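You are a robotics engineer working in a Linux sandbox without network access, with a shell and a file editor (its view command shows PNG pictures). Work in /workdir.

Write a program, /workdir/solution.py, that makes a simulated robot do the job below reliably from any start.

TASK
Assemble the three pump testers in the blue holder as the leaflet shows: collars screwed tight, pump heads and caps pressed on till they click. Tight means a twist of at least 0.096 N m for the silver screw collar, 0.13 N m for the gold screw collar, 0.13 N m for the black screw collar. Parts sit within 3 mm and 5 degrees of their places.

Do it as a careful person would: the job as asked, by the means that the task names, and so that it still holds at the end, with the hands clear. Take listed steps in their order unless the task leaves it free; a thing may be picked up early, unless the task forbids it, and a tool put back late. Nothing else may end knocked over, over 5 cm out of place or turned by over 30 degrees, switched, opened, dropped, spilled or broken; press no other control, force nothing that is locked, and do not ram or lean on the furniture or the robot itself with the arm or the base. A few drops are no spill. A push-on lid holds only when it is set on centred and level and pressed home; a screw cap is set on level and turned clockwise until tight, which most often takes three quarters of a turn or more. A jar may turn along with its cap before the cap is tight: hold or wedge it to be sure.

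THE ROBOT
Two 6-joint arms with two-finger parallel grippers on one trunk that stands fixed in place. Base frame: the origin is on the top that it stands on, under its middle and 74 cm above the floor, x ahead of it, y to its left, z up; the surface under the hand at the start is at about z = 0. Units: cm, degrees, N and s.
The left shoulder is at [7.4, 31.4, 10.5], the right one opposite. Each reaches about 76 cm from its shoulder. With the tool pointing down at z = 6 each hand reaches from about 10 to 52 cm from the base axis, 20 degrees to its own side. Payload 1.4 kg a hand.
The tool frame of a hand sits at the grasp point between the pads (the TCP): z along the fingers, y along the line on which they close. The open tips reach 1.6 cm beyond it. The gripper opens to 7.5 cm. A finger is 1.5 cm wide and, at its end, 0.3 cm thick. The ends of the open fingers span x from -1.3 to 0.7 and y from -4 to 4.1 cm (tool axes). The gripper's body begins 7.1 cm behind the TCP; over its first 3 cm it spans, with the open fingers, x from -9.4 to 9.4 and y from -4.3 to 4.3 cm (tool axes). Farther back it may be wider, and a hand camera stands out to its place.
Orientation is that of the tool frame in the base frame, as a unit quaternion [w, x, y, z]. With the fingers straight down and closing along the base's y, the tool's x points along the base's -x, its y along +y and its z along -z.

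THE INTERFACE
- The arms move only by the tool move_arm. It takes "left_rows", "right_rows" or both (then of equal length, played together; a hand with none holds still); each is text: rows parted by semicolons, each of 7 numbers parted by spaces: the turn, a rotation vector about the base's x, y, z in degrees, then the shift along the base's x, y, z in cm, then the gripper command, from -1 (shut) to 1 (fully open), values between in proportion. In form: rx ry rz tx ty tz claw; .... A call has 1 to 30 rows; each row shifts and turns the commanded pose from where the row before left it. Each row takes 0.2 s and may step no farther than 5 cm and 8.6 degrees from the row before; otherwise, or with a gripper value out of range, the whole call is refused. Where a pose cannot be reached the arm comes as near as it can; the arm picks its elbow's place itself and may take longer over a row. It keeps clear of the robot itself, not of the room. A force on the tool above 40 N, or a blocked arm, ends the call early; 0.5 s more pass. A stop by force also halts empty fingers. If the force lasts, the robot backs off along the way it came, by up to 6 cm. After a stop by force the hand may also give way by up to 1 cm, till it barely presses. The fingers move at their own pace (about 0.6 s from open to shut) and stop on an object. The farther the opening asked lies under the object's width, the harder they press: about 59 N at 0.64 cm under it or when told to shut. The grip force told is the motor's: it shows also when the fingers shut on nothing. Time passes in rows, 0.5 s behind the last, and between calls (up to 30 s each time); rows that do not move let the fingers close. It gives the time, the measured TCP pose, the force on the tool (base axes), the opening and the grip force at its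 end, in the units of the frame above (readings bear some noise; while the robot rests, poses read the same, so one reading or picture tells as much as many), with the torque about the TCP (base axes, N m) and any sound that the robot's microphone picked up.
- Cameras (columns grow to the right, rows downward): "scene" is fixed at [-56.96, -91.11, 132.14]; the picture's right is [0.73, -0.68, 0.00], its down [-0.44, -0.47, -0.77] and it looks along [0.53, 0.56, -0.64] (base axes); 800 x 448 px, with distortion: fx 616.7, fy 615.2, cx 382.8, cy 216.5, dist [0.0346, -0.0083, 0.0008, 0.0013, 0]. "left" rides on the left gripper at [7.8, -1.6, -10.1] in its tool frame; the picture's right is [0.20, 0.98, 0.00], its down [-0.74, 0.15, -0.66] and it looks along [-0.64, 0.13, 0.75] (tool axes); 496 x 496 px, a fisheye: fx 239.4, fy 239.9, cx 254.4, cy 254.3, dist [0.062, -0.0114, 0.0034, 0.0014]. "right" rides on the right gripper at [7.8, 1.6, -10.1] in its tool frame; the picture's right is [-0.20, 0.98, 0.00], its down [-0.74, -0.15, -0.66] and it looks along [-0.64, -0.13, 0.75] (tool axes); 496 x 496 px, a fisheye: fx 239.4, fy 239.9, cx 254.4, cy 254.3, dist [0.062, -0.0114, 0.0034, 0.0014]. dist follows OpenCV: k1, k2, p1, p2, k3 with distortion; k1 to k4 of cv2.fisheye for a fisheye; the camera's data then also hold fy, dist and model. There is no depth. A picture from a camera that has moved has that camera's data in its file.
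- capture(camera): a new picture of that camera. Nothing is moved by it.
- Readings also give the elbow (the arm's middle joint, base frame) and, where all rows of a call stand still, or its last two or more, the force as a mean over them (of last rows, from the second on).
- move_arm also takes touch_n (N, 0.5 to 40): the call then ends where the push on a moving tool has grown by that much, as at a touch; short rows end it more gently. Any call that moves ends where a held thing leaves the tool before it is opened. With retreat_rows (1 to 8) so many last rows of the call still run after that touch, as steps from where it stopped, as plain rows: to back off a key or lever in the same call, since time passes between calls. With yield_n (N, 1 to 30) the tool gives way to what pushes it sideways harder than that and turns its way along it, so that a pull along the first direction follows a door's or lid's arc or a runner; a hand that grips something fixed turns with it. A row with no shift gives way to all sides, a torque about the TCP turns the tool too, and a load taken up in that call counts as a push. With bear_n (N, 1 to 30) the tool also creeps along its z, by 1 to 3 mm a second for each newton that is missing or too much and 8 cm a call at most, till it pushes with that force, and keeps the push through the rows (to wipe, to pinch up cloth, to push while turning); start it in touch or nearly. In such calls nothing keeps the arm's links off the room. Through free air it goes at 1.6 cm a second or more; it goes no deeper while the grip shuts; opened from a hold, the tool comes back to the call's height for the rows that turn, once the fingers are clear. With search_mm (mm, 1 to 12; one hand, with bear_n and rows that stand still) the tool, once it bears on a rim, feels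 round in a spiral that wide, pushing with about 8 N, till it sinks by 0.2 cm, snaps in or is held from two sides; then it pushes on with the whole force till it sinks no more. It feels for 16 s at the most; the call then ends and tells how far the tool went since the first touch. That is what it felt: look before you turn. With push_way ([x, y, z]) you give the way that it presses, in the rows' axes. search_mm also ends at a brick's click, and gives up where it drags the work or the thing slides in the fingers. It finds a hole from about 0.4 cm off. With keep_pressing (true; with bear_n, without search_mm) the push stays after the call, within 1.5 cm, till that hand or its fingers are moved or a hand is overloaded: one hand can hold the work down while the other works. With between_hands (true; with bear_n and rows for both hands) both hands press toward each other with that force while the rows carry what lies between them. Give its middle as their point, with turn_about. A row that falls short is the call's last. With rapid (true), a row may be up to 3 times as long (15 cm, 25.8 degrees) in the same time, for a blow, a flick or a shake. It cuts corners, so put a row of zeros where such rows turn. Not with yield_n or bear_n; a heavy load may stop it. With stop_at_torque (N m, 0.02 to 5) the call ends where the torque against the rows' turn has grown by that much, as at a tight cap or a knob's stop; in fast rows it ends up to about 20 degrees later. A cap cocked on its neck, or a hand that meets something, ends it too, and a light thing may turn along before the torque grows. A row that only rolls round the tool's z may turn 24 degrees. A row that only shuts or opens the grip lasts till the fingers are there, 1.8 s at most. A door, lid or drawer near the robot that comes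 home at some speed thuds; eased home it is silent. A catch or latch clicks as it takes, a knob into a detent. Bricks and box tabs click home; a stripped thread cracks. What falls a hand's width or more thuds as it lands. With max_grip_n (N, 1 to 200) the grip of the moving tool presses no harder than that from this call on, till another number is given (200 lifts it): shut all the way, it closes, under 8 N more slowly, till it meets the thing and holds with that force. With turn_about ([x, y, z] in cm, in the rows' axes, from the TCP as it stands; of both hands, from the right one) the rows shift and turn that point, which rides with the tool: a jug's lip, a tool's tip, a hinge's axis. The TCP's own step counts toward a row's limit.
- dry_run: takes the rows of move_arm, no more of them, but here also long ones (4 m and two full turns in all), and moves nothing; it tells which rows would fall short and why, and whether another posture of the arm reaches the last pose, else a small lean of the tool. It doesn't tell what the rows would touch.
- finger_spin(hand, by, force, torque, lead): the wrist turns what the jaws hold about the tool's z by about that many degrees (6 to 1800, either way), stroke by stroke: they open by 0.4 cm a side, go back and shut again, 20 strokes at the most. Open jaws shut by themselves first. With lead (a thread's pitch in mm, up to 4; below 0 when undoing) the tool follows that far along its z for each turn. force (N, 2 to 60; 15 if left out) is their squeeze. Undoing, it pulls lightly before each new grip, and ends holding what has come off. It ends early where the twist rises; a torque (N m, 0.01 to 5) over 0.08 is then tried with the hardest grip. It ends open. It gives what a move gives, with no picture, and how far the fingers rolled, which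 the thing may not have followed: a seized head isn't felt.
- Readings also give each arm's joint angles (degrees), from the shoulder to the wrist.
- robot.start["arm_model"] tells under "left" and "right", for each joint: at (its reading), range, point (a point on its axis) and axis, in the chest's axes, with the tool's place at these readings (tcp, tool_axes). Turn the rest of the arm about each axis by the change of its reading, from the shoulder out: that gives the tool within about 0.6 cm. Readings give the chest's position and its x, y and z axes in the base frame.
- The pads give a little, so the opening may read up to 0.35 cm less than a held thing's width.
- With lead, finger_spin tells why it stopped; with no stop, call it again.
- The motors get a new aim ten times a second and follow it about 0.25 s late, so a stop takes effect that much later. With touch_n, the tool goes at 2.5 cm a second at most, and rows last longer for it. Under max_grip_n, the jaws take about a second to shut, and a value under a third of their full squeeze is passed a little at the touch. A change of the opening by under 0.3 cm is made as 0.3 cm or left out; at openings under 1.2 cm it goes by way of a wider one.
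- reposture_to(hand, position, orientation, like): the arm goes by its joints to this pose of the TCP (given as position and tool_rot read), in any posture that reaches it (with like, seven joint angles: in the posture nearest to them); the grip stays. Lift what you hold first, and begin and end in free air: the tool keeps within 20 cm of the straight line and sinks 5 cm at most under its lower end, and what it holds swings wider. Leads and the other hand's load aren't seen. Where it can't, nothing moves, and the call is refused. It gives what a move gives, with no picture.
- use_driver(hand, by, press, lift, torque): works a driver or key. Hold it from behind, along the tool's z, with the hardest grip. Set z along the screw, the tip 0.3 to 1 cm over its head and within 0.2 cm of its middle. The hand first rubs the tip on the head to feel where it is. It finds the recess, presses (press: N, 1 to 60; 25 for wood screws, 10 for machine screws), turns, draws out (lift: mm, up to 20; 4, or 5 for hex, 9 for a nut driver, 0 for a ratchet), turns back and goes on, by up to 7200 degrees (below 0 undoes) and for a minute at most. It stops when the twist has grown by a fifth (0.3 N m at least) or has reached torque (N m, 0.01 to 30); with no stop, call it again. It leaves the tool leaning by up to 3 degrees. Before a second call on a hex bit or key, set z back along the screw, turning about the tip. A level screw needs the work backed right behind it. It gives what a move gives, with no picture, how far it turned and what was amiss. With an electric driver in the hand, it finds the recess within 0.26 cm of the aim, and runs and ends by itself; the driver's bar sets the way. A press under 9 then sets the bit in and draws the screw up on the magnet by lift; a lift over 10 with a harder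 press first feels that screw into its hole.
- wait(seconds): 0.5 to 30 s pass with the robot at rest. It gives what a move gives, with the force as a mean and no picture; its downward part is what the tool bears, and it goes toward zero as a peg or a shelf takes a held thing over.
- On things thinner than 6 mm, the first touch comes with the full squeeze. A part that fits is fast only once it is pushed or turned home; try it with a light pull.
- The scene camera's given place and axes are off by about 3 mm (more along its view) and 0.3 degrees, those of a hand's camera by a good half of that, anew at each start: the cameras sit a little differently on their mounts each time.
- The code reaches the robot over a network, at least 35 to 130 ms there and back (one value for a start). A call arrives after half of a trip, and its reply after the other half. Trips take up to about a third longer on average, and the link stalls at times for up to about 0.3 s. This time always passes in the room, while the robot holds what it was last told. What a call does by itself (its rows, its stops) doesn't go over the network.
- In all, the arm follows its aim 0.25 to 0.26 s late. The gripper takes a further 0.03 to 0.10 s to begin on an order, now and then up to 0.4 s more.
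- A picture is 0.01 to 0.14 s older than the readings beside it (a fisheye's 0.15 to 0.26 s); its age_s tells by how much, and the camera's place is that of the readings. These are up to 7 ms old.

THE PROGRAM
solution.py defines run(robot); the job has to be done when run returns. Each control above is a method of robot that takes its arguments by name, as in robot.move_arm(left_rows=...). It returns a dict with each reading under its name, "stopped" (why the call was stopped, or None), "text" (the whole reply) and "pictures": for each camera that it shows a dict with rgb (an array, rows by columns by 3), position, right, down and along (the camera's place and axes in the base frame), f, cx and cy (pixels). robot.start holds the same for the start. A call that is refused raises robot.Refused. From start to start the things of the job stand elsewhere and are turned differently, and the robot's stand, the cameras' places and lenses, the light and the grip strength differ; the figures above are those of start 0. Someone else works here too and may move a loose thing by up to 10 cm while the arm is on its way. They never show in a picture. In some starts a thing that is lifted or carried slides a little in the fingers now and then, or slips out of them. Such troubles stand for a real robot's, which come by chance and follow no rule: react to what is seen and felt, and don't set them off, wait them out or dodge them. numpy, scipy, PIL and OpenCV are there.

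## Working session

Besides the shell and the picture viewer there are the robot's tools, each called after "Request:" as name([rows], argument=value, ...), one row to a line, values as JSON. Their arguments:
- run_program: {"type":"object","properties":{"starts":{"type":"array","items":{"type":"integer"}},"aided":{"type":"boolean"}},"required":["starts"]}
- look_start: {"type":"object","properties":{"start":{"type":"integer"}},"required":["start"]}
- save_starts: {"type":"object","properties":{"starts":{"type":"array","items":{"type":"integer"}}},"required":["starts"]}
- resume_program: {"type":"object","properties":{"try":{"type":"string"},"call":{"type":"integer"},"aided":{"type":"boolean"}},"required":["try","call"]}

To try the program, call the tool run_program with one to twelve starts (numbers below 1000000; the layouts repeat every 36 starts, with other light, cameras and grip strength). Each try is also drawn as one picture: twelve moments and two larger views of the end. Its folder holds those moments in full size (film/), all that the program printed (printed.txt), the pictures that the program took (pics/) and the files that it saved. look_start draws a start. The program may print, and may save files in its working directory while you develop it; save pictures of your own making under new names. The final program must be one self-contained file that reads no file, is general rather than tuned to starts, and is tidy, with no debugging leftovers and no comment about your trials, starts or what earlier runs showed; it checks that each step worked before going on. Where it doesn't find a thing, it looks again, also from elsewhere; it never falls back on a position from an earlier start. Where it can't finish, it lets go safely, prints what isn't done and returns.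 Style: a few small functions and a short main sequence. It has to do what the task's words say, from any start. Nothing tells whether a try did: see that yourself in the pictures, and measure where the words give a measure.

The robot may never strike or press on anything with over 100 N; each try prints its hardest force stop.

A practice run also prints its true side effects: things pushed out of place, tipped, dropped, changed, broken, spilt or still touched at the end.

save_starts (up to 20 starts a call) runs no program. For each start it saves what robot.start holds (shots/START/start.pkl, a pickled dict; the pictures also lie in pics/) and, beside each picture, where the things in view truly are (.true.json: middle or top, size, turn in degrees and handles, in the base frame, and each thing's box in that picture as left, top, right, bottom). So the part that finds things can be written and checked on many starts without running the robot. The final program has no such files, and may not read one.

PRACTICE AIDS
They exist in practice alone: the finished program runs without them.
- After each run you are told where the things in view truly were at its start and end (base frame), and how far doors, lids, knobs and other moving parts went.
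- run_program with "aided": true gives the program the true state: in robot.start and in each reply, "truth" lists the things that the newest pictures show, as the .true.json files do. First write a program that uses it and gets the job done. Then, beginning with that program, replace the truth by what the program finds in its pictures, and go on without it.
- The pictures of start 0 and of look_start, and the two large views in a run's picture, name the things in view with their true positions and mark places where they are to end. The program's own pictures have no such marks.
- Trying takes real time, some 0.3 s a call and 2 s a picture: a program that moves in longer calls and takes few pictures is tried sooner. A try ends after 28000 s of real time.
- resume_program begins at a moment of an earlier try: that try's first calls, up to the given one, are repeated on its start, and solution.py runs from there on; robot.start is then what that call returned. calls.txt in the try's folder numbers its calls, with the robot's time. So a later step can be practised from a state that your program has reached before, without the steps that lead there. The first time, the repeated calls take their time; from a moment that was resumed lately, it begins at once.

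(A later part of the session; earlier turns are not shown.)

```bash
cd /workdir && cat src/g_skills.py
```

```text
# ---------------------------------------------------------------- taking a part

SQUEEZE = {"bottle": 35, "pump": 45, "collar": 55, "head": 55, "cap": 15}
FLANGED = ("pump", "collar")
SLIDES = grid(np.arange(-8, 9) * 0.075, (-0.08, 0, 0.08), np.arange(-38, 15) * 0.075)  # along the pads, across them, up
SLIDE_PROOF = {"bottle": 0.13, "pump": 0.08, "collar": 0.1, "cap": 0.13}  # how much better a slide has to fit a picture


def locate(cell, part, view):
    """Corrects a part's place from a close picture; tells whether the picture shows it."""
    hiding = cell.furniture() + cell.part_solids([part])
    reach = 1.5 if part.on_table else 0.7
    ranges, steps, guesses = [reach * MOTIONS[0], reach * MOTIONS[1]], [25, 25], [part]
    if part.kind == "bottle" or abs(part.R[2, 2]) < 0.5:
        ranges, steps = ranges + [20 * DEG * MOTIONS[5]], steps + [9]
        if part.kind == "head":  # from afar, a lying head looks much the same whichever way it points
            guesses += [part.moved(angle * DEG * MOTIONS[5]) for angle in (-45, 45, 90)]
    seen, score = max((fit(guess, view, ranges, steps, hiding) for guess in guesses), key=lambda found: found[1])
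    if score + 0.45 * paint_fit(seen, view, hiding if part.on_table else ()) < 0.36:
        return False
    part.go(seen)
    orient(cell, part, [view])
    return True


def hover(cell, part, move, height):
    """Takes the open fingers over a part; gives the tool's pose for the grasp."""
    p, R = tool_pose(part, move.grasp, move.spin, move.pitch)
    cell.tried.append((str(part), move.arm, p, R))
    move.arm.opening = move.grasp.width + PLAY
    cell.go(move.arm, p + height * UP, R)
    return p, R


def approach(cell, part, move):
    """Brings the open fingers round a part; gives the picture from just above, and whether it showed the part."""
    arm, height = move.arm, min(part.rise, 5)
    planned = hover(cell, part, move, height)
    view = arm.look()
    if not (seen := locate(cell, part, view)) and part.on_table:
        raise part.lost("is not where it was")
    p, R = tool_pose(part, move.grasp, move.spin, move.pitch)
    if norm(p - planned[0]) > 1.2 or norm(log(R @ planned[1].T)) > 15 * DEG:
        raise Trouble(f"the {part} lies otherwise than thought")
    arm.settle(p + height * UP, R, 0.3, 2)
    if norm(arm.miss(p + height * UP, R)[:3]) > 1.05:
        raise Trouble(f"the hand does not line up over the {part}")
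    arm.settle(p, R, 0.12, 5)
    if norm(arm.miss(p, R)[:3] / vec(0.45, 0.45, 0.8)) > 1:
        raise part.eludes("is not reached by the fingers")
    return view, seen


def measure_hold(cell, arm, part, before):
    """Sees how a part sits in the fingers; the picture from before the grasp helps to tell the depth."""
    view = arm.look()
    p, R = arm.pose()
    level, across = unit(np.cross(UP, R[:, 1])), R[:, 1]
    centred = part.moved(sideways(across * ((p - part.middle) @ across)))
    seen, score = fit(centred, view, [sideways(0.45 * level), sideways(0.12 * across)], (13, 3), cell.furniture())
    seen = seen if score > 0.12 else centred
    along = (seen.p - centred.p) @ level
    slopes = [ray @ level / ray[2] for ray in p + R @ GRIP - [before.t, view.t]]
    best, up = np.linalg.lstsq([[1, -slopes[0]], [1, -slopes[1]], [0, 0.75]], [0, along, 0], rcond=None)[0]
    part.go(seen.moved(sideways((best - along) * level + up * UP)))
    arm.hold(part)


def pick(cell, part, move):
    """Grips a part and lifts it clear."""
    arm, rise = move.arm, part.rise
    view, seen = approach(cell, part, move)
    across = tool_pose(part, move.grasp, move.spin, move.pitch)[1][:, 1]
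    arm.grip(0, SQUEEZE[part.kind])
    if part.kind in FLANGED and part.R[2, 2] > 0.9 and not (part.engaged or move.grasp.roll) and arm.width > move.grasp.width:
        arm.grip(move.grasp.width + PLAY)  # they are on its flange, so it stands higher up the line of sight than thought
        part.go(part.moved(sideways(0.4 * (view.t - part.p) / (view.t - part.p)[2])))
        arm.settle(*tool_pose(part, move.grasp, move.spin, move.pitch), 0.12, 3)
        arm.grip(0, SQUEEZE[part.kind])
    if not -0.5 < arm.width - move.grasp.width < (0.45 if part.engaged or move.grasp.roll else 0.2):
        raise part.eludes("is not held by the fingers") if seen else part.lost("is gone", fell=True)
    if not part.engaged:
        part.go(part.moved(np.r_[0, 0, 0, np.cross(across, arm.pose()[1][:, 1])]))
        measure_hold(cell, arm, part, view)
        arm.lift(rise)


def has_slid(cell, arm, refit=False):
    """Sees whether the part has slid or swung in the fingers, and notes it if so. They hide too much of a head."""
    if (part := arm.part).kind == "head":
        return False
    view, (p, R), hiding = arm.look(), arm.pose(), cell.part_solids([part])
    shifts = SLIDES @ [unit(np.cross(UP, R[:, 1])), R[:, 1], UP]
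    scores = edge_fit(part, view, shifts @ MOTIONS[:3], hiding) - 0.1 * np.minimum(norm(shifts), 1) ** 2
    seen, gain = part.moved(sideways(shifts[scores.argmax()])), scores.max() - scores[norm(shifts) < 0.25].max()
    slid = gain > SLIDE_PROOF[part.kind] and (part.kind != "bottle" or norm(seen.p - part.p) > 0.45)
    if scores.max() < 0.2:
        tilts = np.arange(-50, 51, 2.5)[:, None] * DEG * R[:, 1]
        swings = np.c_[(exp(tilts) - np.eye(3)) @ (part.middle - p - R @ GRIP), tilts]
        swings = np.vstack([swings + z * MOTIONS[2] for z in np.arange(-1.2, 0.7, 0.1)])
        if (scores := edge_fit(part, view, swings, hiding)).max() > 0.3:
            seen, slid = part.moved(swings[scores.argmax()]), True
    if slid or refit and scores.max() > 0.2:
        part.go(seen)
        arm.hold(part)
    return slid


# ---------------------------------------------------------------- seating a part

REST = {"bottle": 0, "pump": 0, "collar": 0.6, "head": 0.1, "cap": 0.1}  # above its seat, before it is fastened
OVERHANG = {"bottle": 0.08, "collar": -0.08, "head": 0.07, "cap": 0.22}  # toward the camera, beyond where it seems to be
OFFSETS = 0.04 * grid(range(-30, 31), range(-20, 21)).reshape(61, 41, 2)  # of a seat from where it is seen: along, across
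FIRM_SQUEEZE = 36
SCREWING_SQUEEZE = 21  # the fingers slip before the thread can come to harm


def as_seen(cell, view, part):
    """A part that is fixed to the holder, moved to where a picture shows the holder to be."""
    nudge, edges = fit_holder(cell, view, np.repeat([0.3 * DEG, 0.2], 3))
    Rc, t = nudged(view, nudge * (len(edges) > 25))
    return Part(part.kind, part.tester, view.t + view.R @ Rc.T @ (part.p - t), part.R)


def stack_lean(cell, view, goal, seen):
    """How the parts below a goal lean in their pocket: the shift for each cm above the holder."""
    leans = grid(*[np.linspace(-4, 4, 33) * DEG] * 2, [0])
    turns, pivot = np.cross(UP, leans), seen.p + (HOLDER_TOP - goal.p[2]) * UP
    scores = -0.02 * (norm(leans) / (2 * DEG)) ** 2
    for part in cell.parts:
        if part.tester is goal.tester and part.done:
            shifted = part.placed(seen.p - goal.p, np.eye(3))
            motions = np.c_[np.cross(turns, shifted.middle - pivot), turns]
            scores += edge_fit(shifted, view, motions, cell.furniture() + cell.part_solids([part]))
    return leans[scores.argmax()]


def carry(cell, arm, goal):
    """Takes the held part over a goal; gives the goal, spun to suit the hold."""
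    for _ in range(3):
        score, spun = placing(cell, arm, goal)
        if score <= 0:
            raise Trouble(f"no room to put the {goal} down as it is held")
        cell.go(arm, *arm.bringing(spun, goal.rise))
        if not has_slid(cell, arm, refit=goal.kind == "bottle"):
            return spun
    raise Trouble(f"the {goal} does not stay still in the fingers")


def height_over(arm, goal):
    return (arm.part.p - goal.p)[2]


def lower(arm, goal, floor, steps=(0.6,)):
    """Lowers the held part over a goal till it rests on something or gets to a floor; gives its height."""
    for step in steps:
        height, before = height_over(arm, goal), np.inf
        while floor < height < before - 0.25:
            arm.line(*arm.bringing(goal, max(height - step, floor - step / 2)), 0.25, 0, FADE[4:])
            height, before = height_over(arm, goal), height
    return height


def hand_axes(arm, goal):
    """The level directions, over a goal, toward the hand's camera and along the line on which the fingers close."""
    closing = arm.bringing(goal)[1][:, 1]
    return np.array([np.cross(UP, closing), closing])


def beside(arm, goal, along, across):
    return goal.moved(sideways(vec(along, across) @ hand_axes(arm, goal)))


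def room_over(cell, arm, goal, height):
    p, R = arm.bringing(goal, height)
    return hold_room(cell, arm, goal, p[None], R[None], arm.width, 0.5)[0]


def touch_down(cell, arm, goal):
    """Sets the held part on the ledge beside the opening; gives by how much it lands higher than thought."""
    (aside, height), errors = goal.ledge(), []
    way = max((1, -1), key=lambda way: room_over(cell, arm, beside(arm, goal, 0, way * aside), height))
    for more in (0, 0.35, -0.35):
        spot = beside(arm, goal, 0, way * (aside + more))
        arm.settle(*arm.bringing(spot, height + 0.9), 0.15, 3)
        errors.append(lower(arm, spot, height - 1, (0.6, 1)) - height)
        arm.line(*arm.bringing(spot, height + max(errors[-1], 0) + 0.6), fade=[0])
        if errors[-1] > -0.5:
            break
    return max(errors) * (abs(max(errors)) < 1)


def gauge(cell, arm, goal):
    """The goal as it is seen from close by and felt. An error in height shows one along the line of sight."""
    height, axes = goal.ledge()[1], hand_axes(arm, goal)
    arm.settle(*arm.bringing(goal, height + 0.9), 0.3, 2)
    view = arm.look()
    seen = as_seen(cell, view, goal)
    lean = axes @ stack_lean(cell, view, goal, seen) * (goal.p[2] + height - HOLDER_TOP)
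    seen = beside(arm, seen, *lean * vec(0.45, 1.15))
    error, ray = touch_down(cell, arm, seen), view.t - arm.part.p
    along = 0.75 * np.clip(ray @ axes[0] / max(ray[2], 1), -0.8, 0.8) * np.clip(error, -0.6, 0.6)
    seen = beside(arm, seen.moved(sideways(error * UP)), along - OVERHANG[goal.kind], 0.07 * (goal.kind == "collar"))
    arm.line(*arm.bringing(seen, height + 0.6), fade=[0])
    return seen


def peck(arm, goal, gate, drop):
    """Lowers the held part gently from just above an edge; gives how far it gets past."""
    arm.settle(*arm.bringing(goal, gate + 0.25 + min(drop, 2) / 3), 0.1, 2)
    return gate - lower(arm, goal, gate - 0.7 * drop)


def coax(arm, goal, gate, drop):
    """Bears lightly on a part that sticks, and nudges it about; gives the last aim, and how far it is past the edge."""
    for nudge in (0, 0), (0.17, 0), (-0.17, 0), (0, 0.17), (0, -0.17):
        aim = beside(arm, goal, *nudge)
        arm.line(*arm.bringing(aim, height_over(arm, goal) - 0.4), 0.25, 2.5, FADE[4:])
        if (depth := gate - height_over(arm, goal) - 0.08) > drop / 2:
            break
    return aim, depth


def offset(arm, goal):
    return hand_axes(arm, goal) @ (arm.part.p - goal.p)


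def passing(at, play):
    """For each offset that a seat may have, the chance that a part gets past its edge at a given offset."""
    return 0.9 / (1 + (norm(OFFSETS - at) / play) ** 4)


def feel_in(cell, arm, goal, belief, gate, drop, play):
    """Gets the held part past an edge; gives the goal as it was felt, or None.

    Each try goes where the seat is likeliest to be, and its outcome updates the belief about the seat's offset.
    """
    stalls, drift = [0.0], np.zeros(2)
    for k in range(18):
        spot = OFFSETS.reshape(-1, 2)[cv2.GaussianBlur(belief, (0, 0), 15 * play).argmax()]
        aim, usual = beside(arm, goal, *spot - drift), np.median(stalls)
        stalls.append(depth := peck(arm, aim, gate, drop))
        at = offset(arm, goal)
        outcome, drift = (1 - passing(at, play)) * (1 - 0.7 * passing(spot, play)), np.clip(drift + 0.4 * (at - spot), -0.3, 0.3)
        if abs(depth) <= drop / 2 and not -0.2 < depth - usual < 0.12 and goal.kind != "pump":
            outcome = 0.5 + passing(at, 1.5 * play) if depth > usual and k else outcome
            aim, depth = coax(arm, aim, gate, drop)
        if goal.kind != "collar" and (depth > drop / 2 or k % 4 == 1) and has_slid(cell, arm) or depth < -drop / 2:
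            break
        belief *= passing(offset(arm, goal), play) if depth > drop / 2 else outcome
        if depth > drop / 2:
            return aim
        arm.line(*arm.bringing(aim, gate + 0.25 + min(drop, 2) / 3), fade=[0])
    return None


def goes_in(cell, arm, goal):
    """Lowers the held part into its seat; tells whether it has come to rest there."""
    rest, seen = REST[goal.kind], gauge(cell, arm, goal) if goal.kind != "pump" else None
    belief = (1 + norm(OFFSETS / vec(0.33 if goal.kind == "cap" else 0.24, 0.2)) ** 2) ** -2.0
    for gate in goal.gates():
        if goal.kind == "pump":
            arm.settle(*arm.bringing(goal, gate[0] + 0.9), 0.3, 2)
            seen = as_seen(cell, arm.look(), goal)
        if not (felt := feel_in(cell, arm, seen, belief, *gate)):
            return False
    if lower(arm, felt, rest - 0.8) > rest + 0.45:
        arm.line(*arm.bringing(felt, rest), 0.5, 8)
    return (-0.09 if goal.kind == "head" else -0.6) < height_over(arm, felt) - rest < 0.9  # a head sinks deeper beside its stem


def insert(cell, arm, goal):
    """Takes the held part to a seat and puts it in, starting afresh from above if it does not go."""
    for _ in range(4 if goal.kind == "pump" else 2):
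        spun = carry(cell, arm, goal)
        cell.tried.append((str(goal), arm, *arm.bringing(spun)))
        arm.grip(0, max(SQUEEZE[goal.kind], FIRM_SQUEEZE))
        if goes_in(cell, arm, spun):
            return
        arm.lift(goal.rise - height_over(arm, goal))
    if goal.kind == "head" and arm.part.fell:  # its two ends look alike, so it may have landed the other way up
        arm.part.go(arm.part.moved(np.r_[0, 0, 0, np.pi * arm.part.R[:, 0]]))
        arm.hold(arm.part)
    raise Trouble(f"the {goal} does not go in")


def press(arm, part):
    """Pushes the gripped part down harder and harder, as far as the posture allows, till it clicks."""
    arm.grip(0, max(SQUEEZE[part.kind], FIRM_SQUEEZE))
    (p, R), most = arm.pose(), arm.strength(arm.joints()[None], arm.width)[0]
    for force in PRESSES:
        if arm.clicked or force > most or norm(arm.force) > 36 or arm.push(vec(*p[:2], arm.pose()[0][2]), R, force):
            break
    if not arm.clicked:
        raise Trouble(f"the {part} does not click")


def stroke(arm, axis, p, R, start, end, twist):
    """Turns the gripped collar clockwise; gives the angle reached, and whether the collar withstands the twist."""
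    angle, width, firm, wary = start, arm.width, 0, 0
    while angle > end + DEG and firm < 3 and arm.width > width - 0.3:
        ahead = max(angle - (4 if wary else 20) * DEG, end)
        arm.orbit(axis, p, R, angle, ahead, 2.5)
        angle, lag = ahead, (arm.aim - arm.motors - arm.bias)[5] * STIFFNESS[5]
        wary = 6 if min(lag, arm.moment[2]) > 0.17 else max(wary - 1, 0)
        firm += min(lag, arm.moment[2]) > twist
    return angle, firm >= 2


def screw(cell, arm, collar):
    """Turns the gripped collar, stroke by stroke, till it is tight; a stop that comes early is tried again."""
    (p, R), axis, width = arm.pose(), collar.p, collar.tester.collar
    angles = np.arange(-240, 241, 5) * DEG
    T = turn(2, angles)
    blocked = angles[hold_room(cell, arm, collar, axis + T @ (p - axis), T @ R, width, 0.6) < 0.4]
    last, first = blocked[blocked < 0].max() + 5 * DEG, blocked[blocked > 0].min() - 5 * DEG
    start, stops, limit = 0.0, 0, collar.turned + 1300 * DEG
    while collar.turned < limit and first - last > 30 * DEG:
        arm.grip(0, SCREWING_SQUEEZE + np.clip(collar.turned - 14.5, 0, 6))
        if not -0.5 < arm.width - width < 0.45:
            raise Trouble(f"the fingers do not hold the {collar}")
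        end, tight = stroke(arm, axis, p, R, start, last, 0.1 + 1.4 * collar.tester.twist)
        sunk = 0.3 / (2 * np.pi) * np.diff(np.minimum(collar.turned + vec(0, start - end), 4 * np.pi))[0]
        collar.turned, p, stops = collar.turned + start - end, p - sunk * UP, tight * (stops + 1)
        if stops > (0 if collar.turned > 650 * DEG else 2):
            return
        arm.push(*arm.pose(), 0)
        arm.grip(width + PLAY)
        arm.orbit(axis, p, R, end, start := first)
        arm.settle(axis + turn(2, first) @ (p - axis), turn(2, first) @ R, 0.12, 3)
    collar.turned = 0.0
    raise Trouble(f"the {collar} does not get tight")


def release(arm, height):
    """Eases off, opens the fingers (wider if the arm may drift) and draws them up."""
    p, R = arm.pose()
    arm.push(p, R, 0)
    arm.grip(min(max(arm.width, 1) + PLAY * (2.5 if arm.adrift else 1), FULL_OPENING))
    if arm.adrift:
        arm.regain()
        arm.line(p, R)
    arm.lift(height)


def shows(cell, part, arm=None, tries=4):
    """Whether a part shows at its place in the holder or the rack, if need be from other sides."""
    for k in range(tries):
        if k or arm is None:
            move = direct_move(cell, part)
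            hover(cell, part, move, min(part.rise, 4))
            arm = move.arm
        view = arm.look()
        ranges, hiding = [0.6 * MOTIONS[2], sideways(0.2 * view.R[:, 0])], cell.furniture() + cell.part_solids([part])
        seen, score = fit(as_seen(cell, view, part), view, ranges, (13, 5), hiding)
        if score > 0.26 and score + 0.45 * paint_fit(seen, view) > 0.37:
            return True
    return False


def seat(cell, arm, part):
    """Brings the gripped part to its seat and fastens it there."""
    goal, arm.clicked = part.seated(cell), False
    if not part.engaged:
        insert(cell, arm, goal)
    arm.part, part.engaged = None, True
    if part.kind == "collar":
        screw(cell, arm, part)
    elif part.kind in PRESSED:
        press(arm, part)
    part.go(goal)
    part.done, cell.leeway = True, LEEWAY
    release(arm, min(part.rise, 4))
    if part.kind not in PRESSED and not shows(cell, part, arm):
        raise part.lost("does not show at its seat", fell=True)


def set_down(cell, arm, spot):
    """Stands or lays the held part on the table, or hangs a pump back in its rack."""
    part = arm.part
    if spot.on_table:
        spot = carry(cell, arm, spot)
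        arm.settle(*arm.bringing(spot, 0.6), 0.15, 3)
        lower(arm, spot, -1.5)
        spot = spot.over(part.middle)
    else:
        insert(cell, arm, spot)
    release(arm, 4)
    part.go(spot)
```

```bash
cd /workdir && cat src/c_cell.py
```

```text
# ---------------------------------------------------------------- the work station

@dataclass(frozen=True)
class Tester:
    """Sizes of the parts of one tester, and where its pocket and its pump are."""
    bottle: str
    colour: str
    pump: str
    pocket_y: float
    rack_y: float
    width: float
    height: float
    pump_length: float
    neck: float
    collar: float
    head: float
    twist: float


TESTERS = (Tester("serum", "silver", "short", 8.5, 25, 3.0, 8.2, 9.9, 1.8, 2.45, 1.5, 0.096),
           Tester("foundation", "gold", "medium", 0.0, 37, 3.5, 9.2, 10.9, 2.1, 2.75, 1.65, 0.13),
           Tester("cleanser", "black", "long", -8.5, 31, 4.2, 10.6, 12.3, 2.4, 3.05, 1.8, 0.13))

# The holder's frame lies on the table under its middle pocket; the pump rack is bolted beside it.
HOLDER_TOP, POCKET_FLOOR, RACK_X, RACK_TOP = 3.2, 0.6, 6.4, 10.7
HOLDER_FACE = (-4.83, 3.61, -13.02, 13.02)
HOLDER_MARKS = np.vstack([outline(rectangle(*HOLDER_FACE, HOLDER_TOP), (14, 40, 14, 40))] + [
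    outline(rectangle(-s, s, t.pocket_y - s, t.pocket_y + s, HOLDER_TOP), [7] * 4, -1)
    for t in TESTERS for s in [t.width / 2 + 0.04]])
HOLDER_CORNERS = grid(HOLDER_FACE[:2], HOLDER_FACE[2:], (POCKET_FLOOR, HOLDER_TOP))
LEAN = turn(1, 30 * DEG)
LEAFLET = [Solid(vec(7.6, 0, 13.2), vec(0.3, 21, 15.3), 0, LEAN), box((0, -21, 0), (19.3, 21, 0.4)),
           box((9, -13, 0), (17, 13, 14))]
STATION = [box((-4.87, -13, 0), (3.66, 13, HOLDER_TOP)), box((-4.87, -15.3, 0), (3.66, 15.3, 0.3)),
           box((-3.6, -14.9, 0), (2.4, 14.9, 0.8)), box((4.3, 21.4, 9.5), (8.5, 40.6, RACK_TOP)),
           box((4.4, 21.9, 0), (8.4, 22.8, 10)), box((4.4, 39.2, 0), (8.4, 40.1, 10)),
           box((4.1, 19.7, 0), (8.6, 42.3, 0.3)), box((5.6, 20, 0), (7.2, 42, 0.8)),
           Solid(vec(21.1, 23, 13.2), vec(0.3, 21, 15.3), 0, LEAN.T), box((9.3, 2, 0), (28.6, 44, 0.25))]
STATION += [Solid(vec(16.2, y, 10), vec(1.8, 0.3, 10.6), 0, turn(1, 0.26)) for y in (10.4, 35.6)]
IRONING_BOARD = [box((-10, 60.5, 0), (28, 120, 14.5)), box((-4, 76, 0), (30, 88, 29))]
LEEWAY = 0.25  # by how much a hold may come closer to things than their rough shapes allow
TABLE_PATCHES = (21, 0, 99), (2, 0, 15), (2, 70, 25), (2, -70, 25)  # near edge, middle and half width


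class Cell:
    """What the robot knows: its arms, what stands fixed on the table, and the parts."""

    def __init__(self, robot):
        self.robot = robot
        self.arms = [Arm(robot, name) for name in SIDE]
        self.holder, self.leaflet, self.stand = None, None, np.zeros(3)  # poses (x, y, yaw) on the table
        self.parts, self.views = [], []
        self.tried = []  # rows (part's name, arm, tool's place, tool's axes) of the holds used so far
        self.leeway = LEEWAY
        self.unknown_height = 11  # how high things whose place is not known may stand on the table

    def frame(self, holder=None):
        x, y, yaw = self.holder if holder is None else holder
        return vec(x, y, 0), turn(2, yaw)

    def furniture(self, arm=None):
        """What stands fixed, but for the arm's own column; a leaflet not found yet counts wherever it may be."""
        solids = [solid.moved(*self.frame(self.stand)) for solid in STAND]
        solids += [solid.moved(*self.frame()) for solid in STATION + IRONING_BOARD]
        solids += [post(*other.shoulder[:2], COLUMN, 0.5 if other is arm else 14) for other in self.arms]
        leaflets = [self.leaflet] if self.leaflet is not None else [vec(34.5, self.holder[1] - y, 0) for y in (20, 29)]
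        return solids + [solid.moved(*self.frame(leaflet)) for leaflet in leaflets for solid in LEAFLET]

    def solids(self, arm, without=()):
        """All that an arm has to keep clear of; the other arm counts as parked, and as thicker than it is."""
        other = self.arms[arm is self.arms[0]]
        centres, radii = arm_balls(other.shoulder, parked(other.side)[None], vec(-1, 0, -6, 8)[None])
        balls = [post(*c[:2], r, c[2] + r, c[2] - r) for c, r in zip(centres[0, ::2], radii[::2] + 3)]
        unknown = [box((x, y - w, 0), (70, y + w, self.unknown_height)) for x, y, w in TABLE_PATCHES if self.unknown_height]
        return self.furniture(arm) + unknown + self.part_solids([arm.part, *without]) + balls

    def part_solids(self, without=()):
        return [solid for part in self.parts if part.p is not None and part not in without for solid in part.solids()]

    def go(self, arm, p, R):
        """Parks the other arm and takes this one to a pose."""
        self.park(self.arms[arm is self.arms[0]])
        arm.travel(p, R, self.solids(arm))

    def park(self, arm):
        if not arm.is_parked:
            arm.travel(*forward(arm.shoulder, parked(arm.side)), self.solids(arm))


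def top_view(view, image, xs, ys, z):
    """An image as seen from above on the level plane z; rows go with x and columns with y."""
    return sample(image, view.project(np.stack(np.broadcast_arrays(xs[:, None], ys, z), -1)))


def find_holder(cell):
    """Leans the arms back, which lifts them off the table, and looks round for the holder's blue top."""
    xs, ys = np.arange(10, 50, 0.25), np.arange(-55, 55, 0.25)
    blue = np.zeros((len(xs), len(ys)), np.float32)
    for arm in cell.arms:
        arm.swing(arm.aim - vec(0, 28, 0, 0, 0, 0) * DEG)
    for bearing in (-40, -10, 20):
        for arm in cell.arms:
            arm.swing(vec(bearing * arm.side, -42, 120, 55, 90, 0) * DEG)
            view = arm.look()
            blue = np.maximum(blue, top_view(view, np.float32(blueness(view.rgb) > 0.08), xs, ys, 2.6))
        cover = cv2.blur(blue, (104, 36))
        i, j = np.unravel_index(cv2.GaussianBlur(cover, (0, 0), 3).argmax(), cover.shape)
        if cover[i, j] > 0.6:
            cell.holder = vec(xs[i] + 0.6, ys[j], 0)
            break
    for arm in cell.arms:
        arm.swing(parked(arm.side))
    if cell.holder is None:
        raise Hopeless("the blue holder is not to be seen")


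def in_camera(marks, R, t):
    return (marks - np.array([t, np.zeros(3), np.zeros(3)])) @ R


def nudged(view, x):
    return view.R @ exp(x[:3]), view.t + x[3:]


def fit_blue_patch(cell, view, sigma):
    """Nudges a view's pose till the holder's outline covers the blue patch in the picture."""
    p, R = cell.frame()
    _, labels, stats, middles = cv2.connectedComponentsWithStats(np.uint8(cv2.blur(blueness(view.rgb), (3, 3)) > 0.1))
    if len(stats) < 2:
        return np.zeros(6)
    best = 1 + np.argmax(stats[1:, 4] / (1 + (norm(middles[1:] - view.project(p + 3 * UP)) / 50) ** 2))
    border = max(cv2.findContours(np.uint8(labels == best), cv2.RETR_EXTERNAL, cv2.CHAIN_APPROX_NONE)[0], key=len)
    rays = view.rays(border[::4, 0])

    def outside(x):
        Rc, t = nudged(view, x)
        corners = unit((HOLDER_CORNERS @ R.T + p - t) @ Rc)
        hull = corners[cv2.convexHull(np.float32(corners[:, :2] / corners[:, 2:]), returnPoints=False)[:, 0]]
        sides = unit(np.cross(hull, np.roll(hull, 1, 0)))
        return 120 * (rays @ (sides.T * np.sign(sides @ corners.mean(0)))).min(1)

    x = np.zeros(6)
    for robust in (20, 5, 1):
        x = solve(outside, x, sigma, np.zeros(6), robust, 5)[0]
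    return x


def fit_holder(cell, view, sigma, x=np.zeros(6), reaches=(4, 2.5, 2.5)):
    """Nudges a view's pose onto the edges of the holder's top; gives the nudge and the edge points that fit."""
    p, R = cell.frame()
    marks = HOLDER_MARKS @ R.T + np.array([p, np.zeros(3), np.zeros(3)])
    marks = marks[visible(view, marks[:, 0], cell.part_solids())]
    if len(marks) < 30:
        return x, []
    for reach in reaches:
        at, normal = edge_normals(view, in_camera(marks, *nudged(view, x)))
        colours = profiles(view.rgb, at, normal, reach)
        top = np.median(colours[:, -8:], 1)
        change = norm(colours - top[:, None])
        offset, strength = steepest((change[:, :-6] - change[:, 6:])[:, 5:-5], reach)
        good = (strength > 4) & (blueness(top) > 0.08)
        edges = np.c_[(marks[:, 0] - p) @ R, at + offset[:, None] * normal, normal][good]
        x = solve(lambda x: edge_misses(view, *nudged(view, x), edges, (p, R)) / 0.4,
                  x, sigma, np.zeros(6), reach / 2.5, 3)[0]
    return x, edges[np.abs(edge_misses(view, *nudged(view, x), edges, (p, R))) < 0.6]


def edge_misses(view, Rc, t, edges, frame):
    """Pixels by which points of a thing miss their edges; rows of `edges` are (point, pixel, normal)."""
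    seen = view.lens((edges[:, :3] @ frame[1].T + frame[0] - t) @ Rc)
    return ((seen - edges[:, 3:5]) * edges[:, 5:]).sum(1)


def behind(solids, eye, points):
    """Which points are hidden from an eye by solids."""
    line = points[None] if eye is None else eye + np.linspace(0.1, 0.97, 40)[:, None, None] * (points - eye)
    hidden = np.zeros(len(points), bool)
    for solid in solids:
        hidden |= (solid.distance(line) < 0.15).any(0)
    return hidden


def past_hand(arm, width, X):
    """Which points (in the frame of the arm's camera) are in the picture and not behind the hand."""
    t, M = arm.camera_mount()
    balls = hand_balls(arm.side, width)[len(BOOM):]
    centres = (balls[:, :3] - t) @ M
    apart = np.arccos(np.clip(unit(X) @ unit(centres).T, -1, 1)) - np.arcsin(balls[:, 3] / norm(centres))
    framed = (unit(X)[..., 2] > 0.45) & (np.abs(unit(X)[..., :2]).max(-1) < 0.815)
    return framed & ((apart > 0.015) | (norm(X)[..., None] < norm(centres) - balls[:, 3])).all(-1)


def visible(view, points, hiding):
    return past_hand(view.arm, view.width, (points - view.t) @ view.R) & ~behind(hiding, view.t, points)


def matching_rays(views):
    """Rows (i, j, ray in view i, ray in view j) for the features that pairs of views share."""
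    features, rows = [], [np.zeros((0, 8))]
    for view in views:
        grey = cv2.cvtColor(np.uint8(view.rgb), cv2.COLOR_RGB2GRAY)
        points, looks = cv2.SIFT_create(600, contrastThreshold=0.02).detectAndCompute(grey, None)
        rays = view.rays(np.array([point.pt for point in points]) - 0.25)
        clear = past_hand(view.arm, view.width, 60 * rays)
        features.append((rays[clear], unit(looks[clear])))
    for i, j in combinations(range(len(views)), 2):
        unlike = 1 - features[i][1] @ features[j][1].T
        best, second = np.partition(unlike, 1, 1)[:, :2].T
        a, b = features[i][0], features[j][0][unlike.argmin(1)]
        u, v = a @ views[i].R.T, b @ views[j].R.T
        good = (best < 0.56 * second) & (np.abs(skew(u, v, views[i].t - views[j].t)) < 1.5 * DEG) & ((u * v).sum(1) > 0.7)
        if good.sum() >= 4:
            rows.append(np.c_[np.tile([i, j], (len(a), 1)), a, b][good][:40])
    return np.vstack(rows)


def skew(u, v, baseline):
    """The angle by which rays from two eyes miss each other."""
    a, b = np.cross(unit(baseline), u), np.cross(unit(baseline), v)
    return (a * v).sum(1) / np.sqrt((a * a + b * b).sum(1) + 1e-9)


def calibrate(cell, matches=np.zeros((0, 8))):
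    """Fits both arms' calibrations and the holder's pose to its edges and to matching features."""
    motors = np.array([view.motors for view in cell.views])
    i, j = matches[:, :2].T.astype(int)

    def cameras(x):
        Rc, t = np.zeros((len(motors), 3, 3)), np.zeros((len(motors), 3))
        for arm, calibration in zip(cell.arms, x[3:].reshape(2, -1)):
            own = np.array([view.arm is arm for view in cell.views])
            Rc[own], t[own] = arm.camera(motors[own], calibration)
        return Rc, t

    def misses(x):
        Rc, t = cameras(x)
        u, v = (np.einsum("nij,nj->ni", Rc[k], ray) for k, ray in ((i, matches[:, 2:5]), (j, matches[:, 5:])))
        return np.concatenate([skew(u, v, t[i] - t[j]) / (0.3 * DEG)] + [
            edge_misses(view, Rc[k], t[k], view.edges[::3], cell.frame(x[:3])) / 1.2
            for k, view in enumerate(cell.views) if len(view.edges)])

    x = np.r_[cell.holder, cell.arms[0].calibration, cell.arms[1].calibration]
    sigma = np.r_[2, 2, 0.3 * DEG, CALIBRATION_SIGMA, CALIBRATION_SIGMA]
    for robust in (30, 4, 1):
        x = solve(misses, x, sigma, np.r_[x[:2], 0, CALIBRATION_MEAN, CALIBRATION_MEAN], robust, 2)[0]
    cell.holder = x[:3]
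    for arm, calibration in zip(cell.arms, x[3:].reshape(2, -1)):
        arm.calibration = calibration
    for view, Rc, t in zip(cell.views, *cameras(x)):
        view.R, view.t = Rc, t


def sight_holder(cell, view):
    """Finds the holder's edges in a picture taken from a pose that may be well off."""
    sigma = np.repeat([3 * DEG, 1.2], 3)
    fits = [fit_holder(cell, view, sigma, x, (8, 5, 3, 2.5, 2.5))[1] for x in (np.zeros(6), fit_blue_patch(cell, view, sigma))]
    edges = max(fits, key=len)
    view.edges = edges if len(edges) >= 120 else []
    return len(view.edges) > 0


def viewpoints(cell, arm, margin, useful):
    """Free tool poses at random for which `useful` holds, with the poses of the camera there."""
    r, bearing, z, yaw, tilt = RANDOM.uniform((14, -1.75, 13, -1.7, -0.1), (60, 1.75, 36, 1.7, 1.2), (40000, 5)).T
    p = np.c_[r * np.cos(bearing), r * np.sin(bearing), z] + arm.shoulder * vec(1, 1, 0)
    R = attitude(bearing + yaw, tilt)
    t, M = arm.camera_mount()
    poses = p, R, R @ M, p + R @ t
    kept = np.flatnonzero(arm.slack(inverse(arm.shoulder, p, R)) > 3 * DEG)
    kept = kept[useful(poses[2][kept], poses[3][kept])][:1200]
    kept = kept[arm.clearance(inverse(arm.shoulder, p[kept], R[kept]), cell.solids(arm)) > margin] if len(kept) else kept
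    return [values[kept] for values in poses]


def calibrate_arm(cell, arm, wanted=6):
    """Looks at the holder from postures as unlike each other as can be."""
    centre, axes = cell.frame()
    corners = HOLDER_CORNERS[1::2] @ axes.T + centre

    def shows_holder(Rc, t):
        rays = unit((corners - t[:, None]) @ Rc)
        return ((rays[..., 2] > 0.58) & (rays[..., 1] < -0.13)).all(1) & (t[:, 2] > 0.5 * norm(t - centre))

    p, R, _, t = viewpoints(cell, arm, 3.4, shows_holder)
    distance = norm(t - centre)
    q = inverse(arm.shoulder, p, R) * vec(1, 1, 1, 1, 1, 0.6)
    novelty, seen = np.full(len(q), 1.5), 0
    for _ in range(2 * wanted if len(q) else 0):
        i = np.argmax(novelty - 0.03 * distance)
        novelty = np.minimum(novelty, norm(q - q[i]))
        cell.go(arm, p[i], R[i])
        cell.views.append(arm.look())
        if sight_holder(cell, cell.views[-1]):
            seen += 1
            calibrate(cell)
        if seen == wanted:
            break
    if seen < 3:
        raise Trouble(f"the {arm.name} camera cannot make out the holder")


def table_points(cell, arm):
    """Points all over the arm's half of the table."""
    points = grid(np.arange(2, 52, 3.0), cell.holder[1] + np.arange(-57, 56, 3.0), [1.0])
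    return points[points[:, 1] * arm.side > -4]


def sight(arm, Rc, t, points):
    """How well points show (0 to 1) from poses of an arm's camera, if only its hand is in the way."""
    X = (points - t[:, None]) @ Rc
    rays = unit(X)
    clear = (rays[..., 1] < -0.12) & (rays[..., 2] > 0.52) & (np.abs(rays[..., :2]).max(-1) < 0.8)
    return clear * np.clip((t[:, None, 2] / norm(X) - 0.35) * 3, 0, 1) * np.clip((62 - norm(X)) / 25, 0, 1)


def survey(cell, arm, points, views):
    """Adds to the views till they show the points well from two sides, as far as the arm can."""
    fixed = cell.furniture() + cell.part_solids()
    points = points[~behind(fixed, None, points)]
    p, R, Rc, t = viewpoints(cell, arm, 2.6, lambda Rc, t: sight(arm, Rc, t, points[::9]).sum(1) > 0.5)
    quality = sight(arm, Rc, t, points)
    for _ in range(8 if len(p) else 0):
        need = np.full(len(points), 2.2)
        for view in views:
            need -= sight(view.arm, view.R[None], view.t[None], points)[0] * ~behind(fixed, view.t, points)
        apart = np.min([norm(t - view.t) for view in views], 0, initial=10) / 10
        gain = np.minimum(quality, np.maximum(need, 0)) @ np.maximum(need, 0) * apart
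        i = np.argmax(gain)
        if gain[i] < 0.015 * len(points):
            break
        quality[i] = 0
        cell.go(arm, p[i], R[i])
        views.append(arm.look())
```

```bash
cd /workdir && cat drop2.py tr.py lift_solution.py eps.py db.py; for s in 182 183 184 185 186 187; do echo == $s; grep -E "DROP|FOUNDAS|Trying|GIVE|RESULT" runs/053_start$s/trace.txt | cut -c1-170 | head -0; done
```

```text
"""dev harness: lets go of parts at the lift; the recovery ends over the seat, and the part is put back"""
import sys,numpy as np,core,tr,aid
from core import *
from tr import G,P,B
S=dict(kinds=('pump','collar','head','cap'),count={},tip=0.7,res=[])
PICK=core.pick
def state(part):
    x=G['robot'].truth.get(aid.name(part))
    return f"true {np.array(x['centre'])-tr.off()} tilt {x['tilt']} yaw {x['yaw']} z {x['foot_top_z']}"+(' OLD' if x['n']<G['robot'].n-1 else '') if x else ''
LIFT=Arm.lift
def lift(arm,height):
    part=arm.part
    if not(part and part is S.get('target') and str(part) not in S['count'] and sys._getframe(1).f_code.co_name=='pick'): return LIFT(arm,height)
    rng=S.setdefault('rng',np.random.default_rng(int(abs(G['cell'].holder[1])*1e6))); S['count'][str(part)]=1
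    h=height*rng.uniform(0.4,1.0) if part.kind=='pump' and rng.random()<0.5 else height
    LIFT(arm,h); p,R=arm.pose(); ang=0
    if part.kind!='pump' and rng.random()<S['tip']:
        for a in rng.uniform(30,75,30)*rng.choice([-1,1],30)*DEG:
            T=exp(np.linspace(0.2,1,5)[:,None]*a*R[:,1]); Rs=T@R; ps=p+R@GRIP-Rs@GRIP+UP*1.5
            q=inverse(arm.shoulder,ps,Rs)
            if (arm.slack(q)>0).all() and arm.clearance(q,G['cell'].solids(arm)).min()>1:
                arm.play(arm.to_motors(q)); ang=a; break
    steps,rows=arm.rows([arm.aim]*3,arm.width+0.9); arm.read(arm.robot.move_arm(**rows))
    P(f'DROP {part} ang {ang/DEG:.0f} from {arm.pose()[0]} w {arm.width}')
    arm.send([arm.aim]*4)
Arm.lift=lift
def seat(cell,arm,part):
    if not part.engaged:
        carry(cell,arm,part.seated(cell)); arm.look()
        x=G['robot'].truth[aid.name(part)]; d=np.array(x['centre'])-tr.off()-part.middle
        ok=x['tilt']<12 and norm(d)<1.2 and x['n']==G['robot'].n
        S['res'].append(f'{part.tester.bottle[0]}{part.kind[:2]}:'+('ok' if ok else 'BAD'))
        P('RESULT',part,'ok' if ok else 'BAD',d,state(part))
        spots=[part.racked(cell)] if part.kind=='pump' else free_spots(cell,part)
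        part.done=True
        set_down(cell,arm,max(spots,key=lambda spot:placing(cell,arm,spot)[0]))
    part.done,cell.leeway=True,LEEWAY
core.seat=seat
core.hemmed_in=lambda cell:None
SHOWS=core.shows
def assemble(cell):
    G['most']=99
    for part in [p for p in cell.parts if p.kind in S['kinds']]:
        S['target']=part; troubled,n=False,0
        while not part.done or troubled:
            try:
                if troubled: core.back_off(cell)
                troubled=False
                if not part.done: core.next_move(cell,[part])
            except Trouble as t:
                P(f'Trying again: {t}.'); troubled=True; n+=1
                if n>=12: return
                if n>=7 and not part.done: give_up(cell,part,'too many')
            except Hopeless as t: give_up(cell,part,t); troubled=True
def give_up(cell,part,why):
    part=next((p for p in cell.parts if p.p is None),part); cell.unknown_height=0; cell.leeway=LEEWAY
    P('GIVE UP',part,why,state(part)); S['res'].append(f'{part.tester.bottle[0]}{part.kind[:2]}:GIVE')
    x=G['robot'].truth[aid.name(part)]
    for arm in cell.arms:
        if arm.part is part: break
    else: part.go(part.resting(np.array(x['centre'])-tr.off(),np.eye(3) if part.kind!='pump' else part.lying))
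    part.done=True
def run(robot):
    try: core.run(robot)
    finally: B(*S['res'])
core.assemble=assemble
tr.wrap(core,'search',after=lambda c,r,cell,part:P('FOUNDAS',part,part.middle,part.R[:,2],state(part)))
"""dev tracing of core"""
import sys,time,pickle,copy,traceback,io
import numpy as np, core, dv, aid
from core import *
np.set_printoptions(linewidth=200,suppress=True,precision=2)
G=dict(cell=None,robot=None,shots=[],out=None)
def P(*a):
    r=G['robot']
    if G['out'] is None: G['out']=open('trace.txt','w')
    print(f'[{r.n} {r.clock:.0f}]',*a,file=G['out'],flush=True)
def B(*a):
    P(*a); print(f'[{G["robot"].n} {G["robot"].clock:.0f}]',*a,flush=True)
def caller(k=2): return sys._getframe(k).f_code.co_name
def off():
    T=G['robot'].truth; c=G['cell']
    if 'off' not in G and 'short dip tube pump' in T and c.leaflet is not None: G['off']=aid.true_holder(T)-c.holder*vec(1,1,0)
    return G.get('off',np.zeros(3))
def terr(part,R=None):
    x=G['robot'].truth.get(aid.name(part))
    if not x or part.p is None: return ''
    d=np.array(x['centre'])-off()-part.middle
    s=f'T-B {d}'
    if R is not None: s+=f' (along {d@unit(np.cross(UP,R[:,1])):.2f} across {d@R[:,1]:.2f})'
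    return s+f' tilt {x["tilt"]}/{np.degrees(np.arccos(np.clip(part.R[2,2],-1,1))):.0f}'+(' OLD' if x['n']<G['robot'].n-1 else '')
def wrap(owner,name,after=None,before=None):
    if 'db' in sys.modules: return
    f=getattr(owner,name)
    def g(*a,**k):
        c=caller()
        if before: before(c,*a,**k)
        r=f(*a,**k)
        if after: after(c,r,*a,**k)
        return r
    setattr(owner,name,g)
def light(cell):
    c=copy.copy(cell); c.views=[]; b=io.BytesIO(); dv.P(b).dump(c); return b.getvalue()
def a_look(c,v,arm):
    v.n=G['robot'].n
    G['shots'].append(dict(n=v.n,caller=c,cell=light(G['cell']),arm=arm.name,view={k:x for k,x in v.__dict__.items() if k not in('rgb','arm')},truth=copy.deepcopy(G['robot'].truth),off=off(),part=G.get('part')))
    P('look',c,arm.name)
wrap(Arm,'look',a_look)
FIT=core.fit
def a_fit(c,r,part,view,ranges,steps,hiding=()):
    if c in('orient','refined') or not hasattr(view,'n'): return
    R=view.arm.pose()[1]; d=r[0].middle-part.middle
    P(f'  fit {c} {part} score {r[1]:.2f} paint {paint_fit(r[0],view):.2f} moved {d} rot {log(r[0].R@part.R.T)/DEG}',terr(r[0],R))
wrap(core,'fit',a_fit)
wrap(core,'orient',lambda c,r,cell,part,views:part.kind in('bottle','cap') and P(f'  orient {part} {part.sureness:.1f}'))
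wrap(Arm,'settle',lambda c,r,arm,p,R,*a:P(f'   settle {c} {p} miss {arm.miss(p,R)[:3]} rot {arm.miss(p,R)[3:]/DEG} lines {G.pop("lines",0)} bias {arm.bias/DEG}'))
def a_line(c,r,arm,p,R,pace=0,force=0,*a,**k):
    if c=='settle': G['lines']=G.get('lines',0)+1
    elif c!='lower': P(f'   line {c} {p} f {force} miss {arm.miss(p,R)[:3]} rot {arm.miss(p,R)[3:]/DEG} F {arm.force} w {arm.width}',arm.reply.get('heard',''))
wrap(Arm,'line',a_line)
wrap(Arm,'push',lambda c,r,arm,p,R,force:P(f'   push {c} f {force} at {arm.pose()[0]} miss {arm.miss(p,R)[:3]} rot {arm.miss(p,R)[3:]/DEG} F {arm.force} w {arm.width}',arm.reply.get('heard','')))
wrap(Arm,'travel',lambda c,r,arm,p,R,s:P(f'   travel {arm.name} {p} miss {arm.miss(p,R)[:3]} q {arm.motors/DEG}'))
wrap(Arm,'grip',lambda c,r,arm,*a:P(f'   grip {c} {a} w {arm.width} f {arm.reply[arm.name+"_finger_force"]}'))
def a_orbit(c,r,arm,axis,p,R,a,b,force=0,**o):
    T=turn(2,b); m=arm.miss(axis+T@(p-axis),T@R)
    P(f'    orbit {b/DEG:.0f} lag {(arm.aim-arm.motors-arm.bias)[5]*10:.2f} Mz {arm.moment[2]:.2f} miss {m[:3]} rot {m[3:]/DEG} F {arm.force} w {arm.width}')
wrap(Arm,'orbit',a_orbit)
def a_seen(c,r,cell,view,part):
    e=core.fit_holder(cell,view,np.repeat([0.3*DEG,0.2],3))[1]
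    R=view.arm.pose()[1]; L=np.array([unit(np.cross(UP,R[:,1])),R[:,1],UP]); extra=''
    if 0:
        b=[x for x in cell.parts if x.kind=='bottle' and x.tester is part.tester][0]; b=b.placed(r.p-part.p,np.eye(3))
        f,sc=FIT(b,view,[sideways(0.4*L[0]),sideways(0.4*L[1])],(9,9),cell.furniture()+[s for x in cell.parts if x.tester is part.tester and x.kind==part.kind for s in x.solids()])
        extra=f'bottlefit {L@(f.p-b.p)} {sc:.2f}'
    G['as_seen']=r
    P(f'  as_seen {c} shift {L@(r.p-part.p)} edges {len(e)}',extra)
wrap(core,'as_seen',a_seen)
def b_pick(c,cell,part,m):
    G['part']=cell.parts.index(part); G['hops']=0; G['t']=G['robot'].clock
    n=G['robot'].n; dv.save(dict(cell=light(cell),n=n,truth=G['robot'].truth,off=off()),f'ck_{n}.pkl'); save()
    P(f'PICK {part} {m.arm.name} at {part.middle} grasp {part.grasps().index(m.grasp)} pitch {m.pitch/DEG:.0f} spin {m.spin/DEG:.0f} score {m.score:.2f}','RELAY '+str(m.goal.middle) if m.goal.on_table else '',terr(part))
wrap(core,'pick',before=b_pick)
def rel(arm):
    part=arm.part; x=G['robot'].truth.get(aid.name(part))
    if not x: return ''
    R=arm.pose()[1]; L=np.array([unit(np.cross(UP,R[:,1])),R[:,1],UP])
    return f'TRUE {L@(np.array(x["centre"])-off()-part.seated(G["cell"]).middle)} tilt {x["tilt"]}'+(' OLD' if x['n']<G['robot'].n-1 else '')
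def off_of(arm,goal):
    R=arm.pose()[1]; d=arm.part.p-goal.p
    return np.array([unit(np.cross(UP,R[:,1])),R[:,1],UP])@d
def a_peck(c,r,arm,goal,gate,drop):
    d=off_of(arm,goal); ok=d[2]<gate-drop/2; G['hops']+=not ok
    P(f'  PECK {goal} gate {gate:.2f} -> {d[2]-gate:.2f} {ok} at {off_of(arm,G["seen"])[:2]}',rel(arm))
wrap(core,'peck',a_peck)
wrap(core,'feel_in',before=lambda c,cell,arm,goal,*a:G.update(seen=goal))
def a_gauge(c,r,cell,arm,goal):
    G['e']=(r.p-G['as_seen'].p)[2]; P(f'  GAUGE {goal} e {G["e"]:.2f}',rel(arm))
wrap(core,'gauge',a_gauge)
wrap(core,'stack_lean',lambda c,r,cell,view,goal,seen:P('  lean',hand_axes(view.arm,goal)@r/DEG))
wrap(Arm,'regain',before=lambda c,arm:arm.adrift and P('   REGAIN',c,(arm.aim-arm.motors-arm.bias)/DEG))
wrap(core,'press',before=lambda c,arm,part:P('  PRESS strength',arm.strength(arm.joints()[None],arm.width)))
def a_insert(c,r,cell,arm,goal):
    G['sum']=G.get('sum',[])+['!']*(not r)
    P(f'  INSERTED {goal} {r} {arm.name} e {G.pop("e",0):.2f} at {off_of(arm,G["as_seen"])} hops {G["hops"]}',rel(arm))
wrap(core,'goes_in',a_insert)
wrap(core,"lower",lambda c,r,arm,goal,floor,*a:P(f'   lower {c} -> {r:.2f} at {off_of(arm,goal)} F {arm.force}',rel(arm)))
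wrap(core,'measure_hold',lambda c,r,cell,arm,part,b:P(f'  HOLD {part} held {arm.held.p}',terr(part,arm.pose()[1])))
wrap(core,'has_slid',lambda c,r,cell,arm,**k:P('  SLID' if r else '  still',c,arm.part,terr(arm.part,arm.pose()[1])))
def a_coax(c,r,arm,goal,gate,drop):
    G['coax']=G.get('coax',0)+1; P(f'  COAX {goal} gate {gate:.2f} -> {r[1]:.2f} {r[1]>drop/2} at {off_of(arm,G["seen"])[:2]}',rel(arm))
wrap(core,'coax',a_coax)
wrap(core,'leave',lambda c,r,cell,part,move:r<1 and P('  leave',part,r,move.index))
def a_seat(c,r,cell,arm,part):
    P(f'DONE {part} hops {G["hops"]} time {G["robot"].clock-G["t"]:.0f}',terr(part))
    G.setdefault('sum',[]).append(f'{part.tester.bottle[0]}{part.kind[:2]}{G["hops"]}')
wrap(core,'seat',a_seat)
wrap(core,'search',before=lambda c,cell,part:P('SEARCH',part),after=lambda c,r,cell,part:P('FOUND',part,part.middle,terr(part)))
def a_explore(c,r,cell):
    P('holder',cell.holder,'off',off(),'leaflet',cell.leaflet,len(cell.views))
    for p in cell.parts: P('  ',p,None if p.p is None else p.middle,terr(p),'%.1f'%p.sureness)
wrap(core,'explore',a_explore)
wrap(Cell,'__init__',lambda c,r,cell,robot:G.update(cell=cell))
class Abort(Exception): pass
def cprint(*a):
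    B(*a); G['troubles']=G.get('troubles',0)+a[0].startswith('Trying')
    if G['troubles']>G.get('most',9) or G['robot'].clock>4600: raise Abort
if 'db' not in sys.modules: core.print=cprint
def save(): pickle.dump(G['shots'],open('shots.pkl','wb'))
def guard(f):
    def run(robot):
        robot=G['robot']=dv.Spy(robot); robot.say=P; t=time.process_time()
        try: f(robot)
        except Abort: B('DEV ABORT')
        except Exception: traceback.print_exc(file=sys.stdout)
        finally: dv.dump(robot); save(); B(*G.get('sum',[]),'cpu %.0f'%(time.process_time()-t))
    return run
def unlight(b,robot=None):
    class U(pickle.Unpickler):
        def persistent_load(s,i): return robot
    return U(io.BytesIO(b)).load()
def resume(path,robot):
    d=dv.load(path); robot.n=d['n']; robot.truth=d['truth']; G['off']=d['off']; G['cell']=unlight(d['cell'],robot); return G['cell']
import sys;sys.path.insert(0,'/workdir')
import core,tr,drop2
run=tr.guard(drop2.run)
"""drop episodes of harness runs: the first views of each search"""
import db,re,glob,pickle,sys,cv2,aid
from db import *
np.set_printoptions(precision=2,suppress=True,linewidth=200)
def episodes(run):
    S=db.load(run); L=open(f'runs/{run}/trace.txt').read().split('\n'); out=[]
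    for i,l in enumerate(L):
        if m:=re.match(r'\[(\d+) \d+\] DROP (\w+ \w+) .* from \[(.*)\]',l):
            n=int(m[1]); end=next((int(x.split()[0][1:]) for x in L[i:] if re.search('FOUND|GIVE|PICK',x)),10**9)
            shots=[s for s in S if n<s['n']<=end and s['caller']=='survey']
            if not shots: continue
            cell=shots[0]['cell']; part=next(p for p in cell.parts if str(p)==m[2])
            for s in shots: s['v'].arm=cell.arms[s['arm']=='right']
            T=[s['truth'][aid.name(part)] for s in shots if s['truth'][aid.name(part)]['n']>n+3]
            if not T: print('never seen',run,part); continue
            x=T[min(3,len(T)-1)]
            out.append(dict(run=run,n=n,name=m[2],cell=cell,part=part,shots=shots,true=x,centre=np.array(x['centre'])-shots[0]['off']))
    return out
def views(e,k=99): return [db.pix(s) for s in e['shots'][:k]]
def free(e):
    for s in e['shots']: s['v'].rgb=s['v'].field=None
def all_eps(pat):
    for d in sorted(glob.glob(f'runs/{pat}*/shots.pkl')):
        try: yield from episodes(d.split('/')[1])
        except AssertionError: print('bad',d)
"""load the recorded shots of a traced run"""
import pickle,cv2,glob
from ov import *
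import tr as _tr
import importlib,core
def load(run,callers=None):
    out=[]
    files=sorted((f for f in glob.glob(f'runs/{run}/pics/*.png') if '/000_' not in f),key=lambda f:int(f.split('/')[-1].split('_')[0]))
    S=pickle.load(open(f'runs/{run}/shots.pkl','rb')); files=files[len(files)-len(S):]
    for s,f in zip(S,files):
        assert f.endswith(s['arm']+'.png'); f=[f]
        if callers and s['caller'] not in callers: continue
        s['cell']=cell=_tr.unlight(s['cell']); v=View.__new__(View); v.__dict__.update(s['view']); del v.n
        v.arm=cell.arms[s['arm']=='right']; s['file']=f[0]; s['v']=v; s['run']=run
        s['p']=cell.parts[s['part']] if s['part'] is not None else None
        out.append(s)
    return out
def pix(s):
    v=s['v']; v.rgb=cv2.imread(s['file'])[...,::-1].astype(np.float32); v.field=v.wood=None; return v
def tpos(s,part=None):
    x=s['truth'].get(aid.name(part or s['p'])); return np.array(x['centre'])-s['off'],x
== 182
== 183
== 184
== 185
== 186
== 187
```

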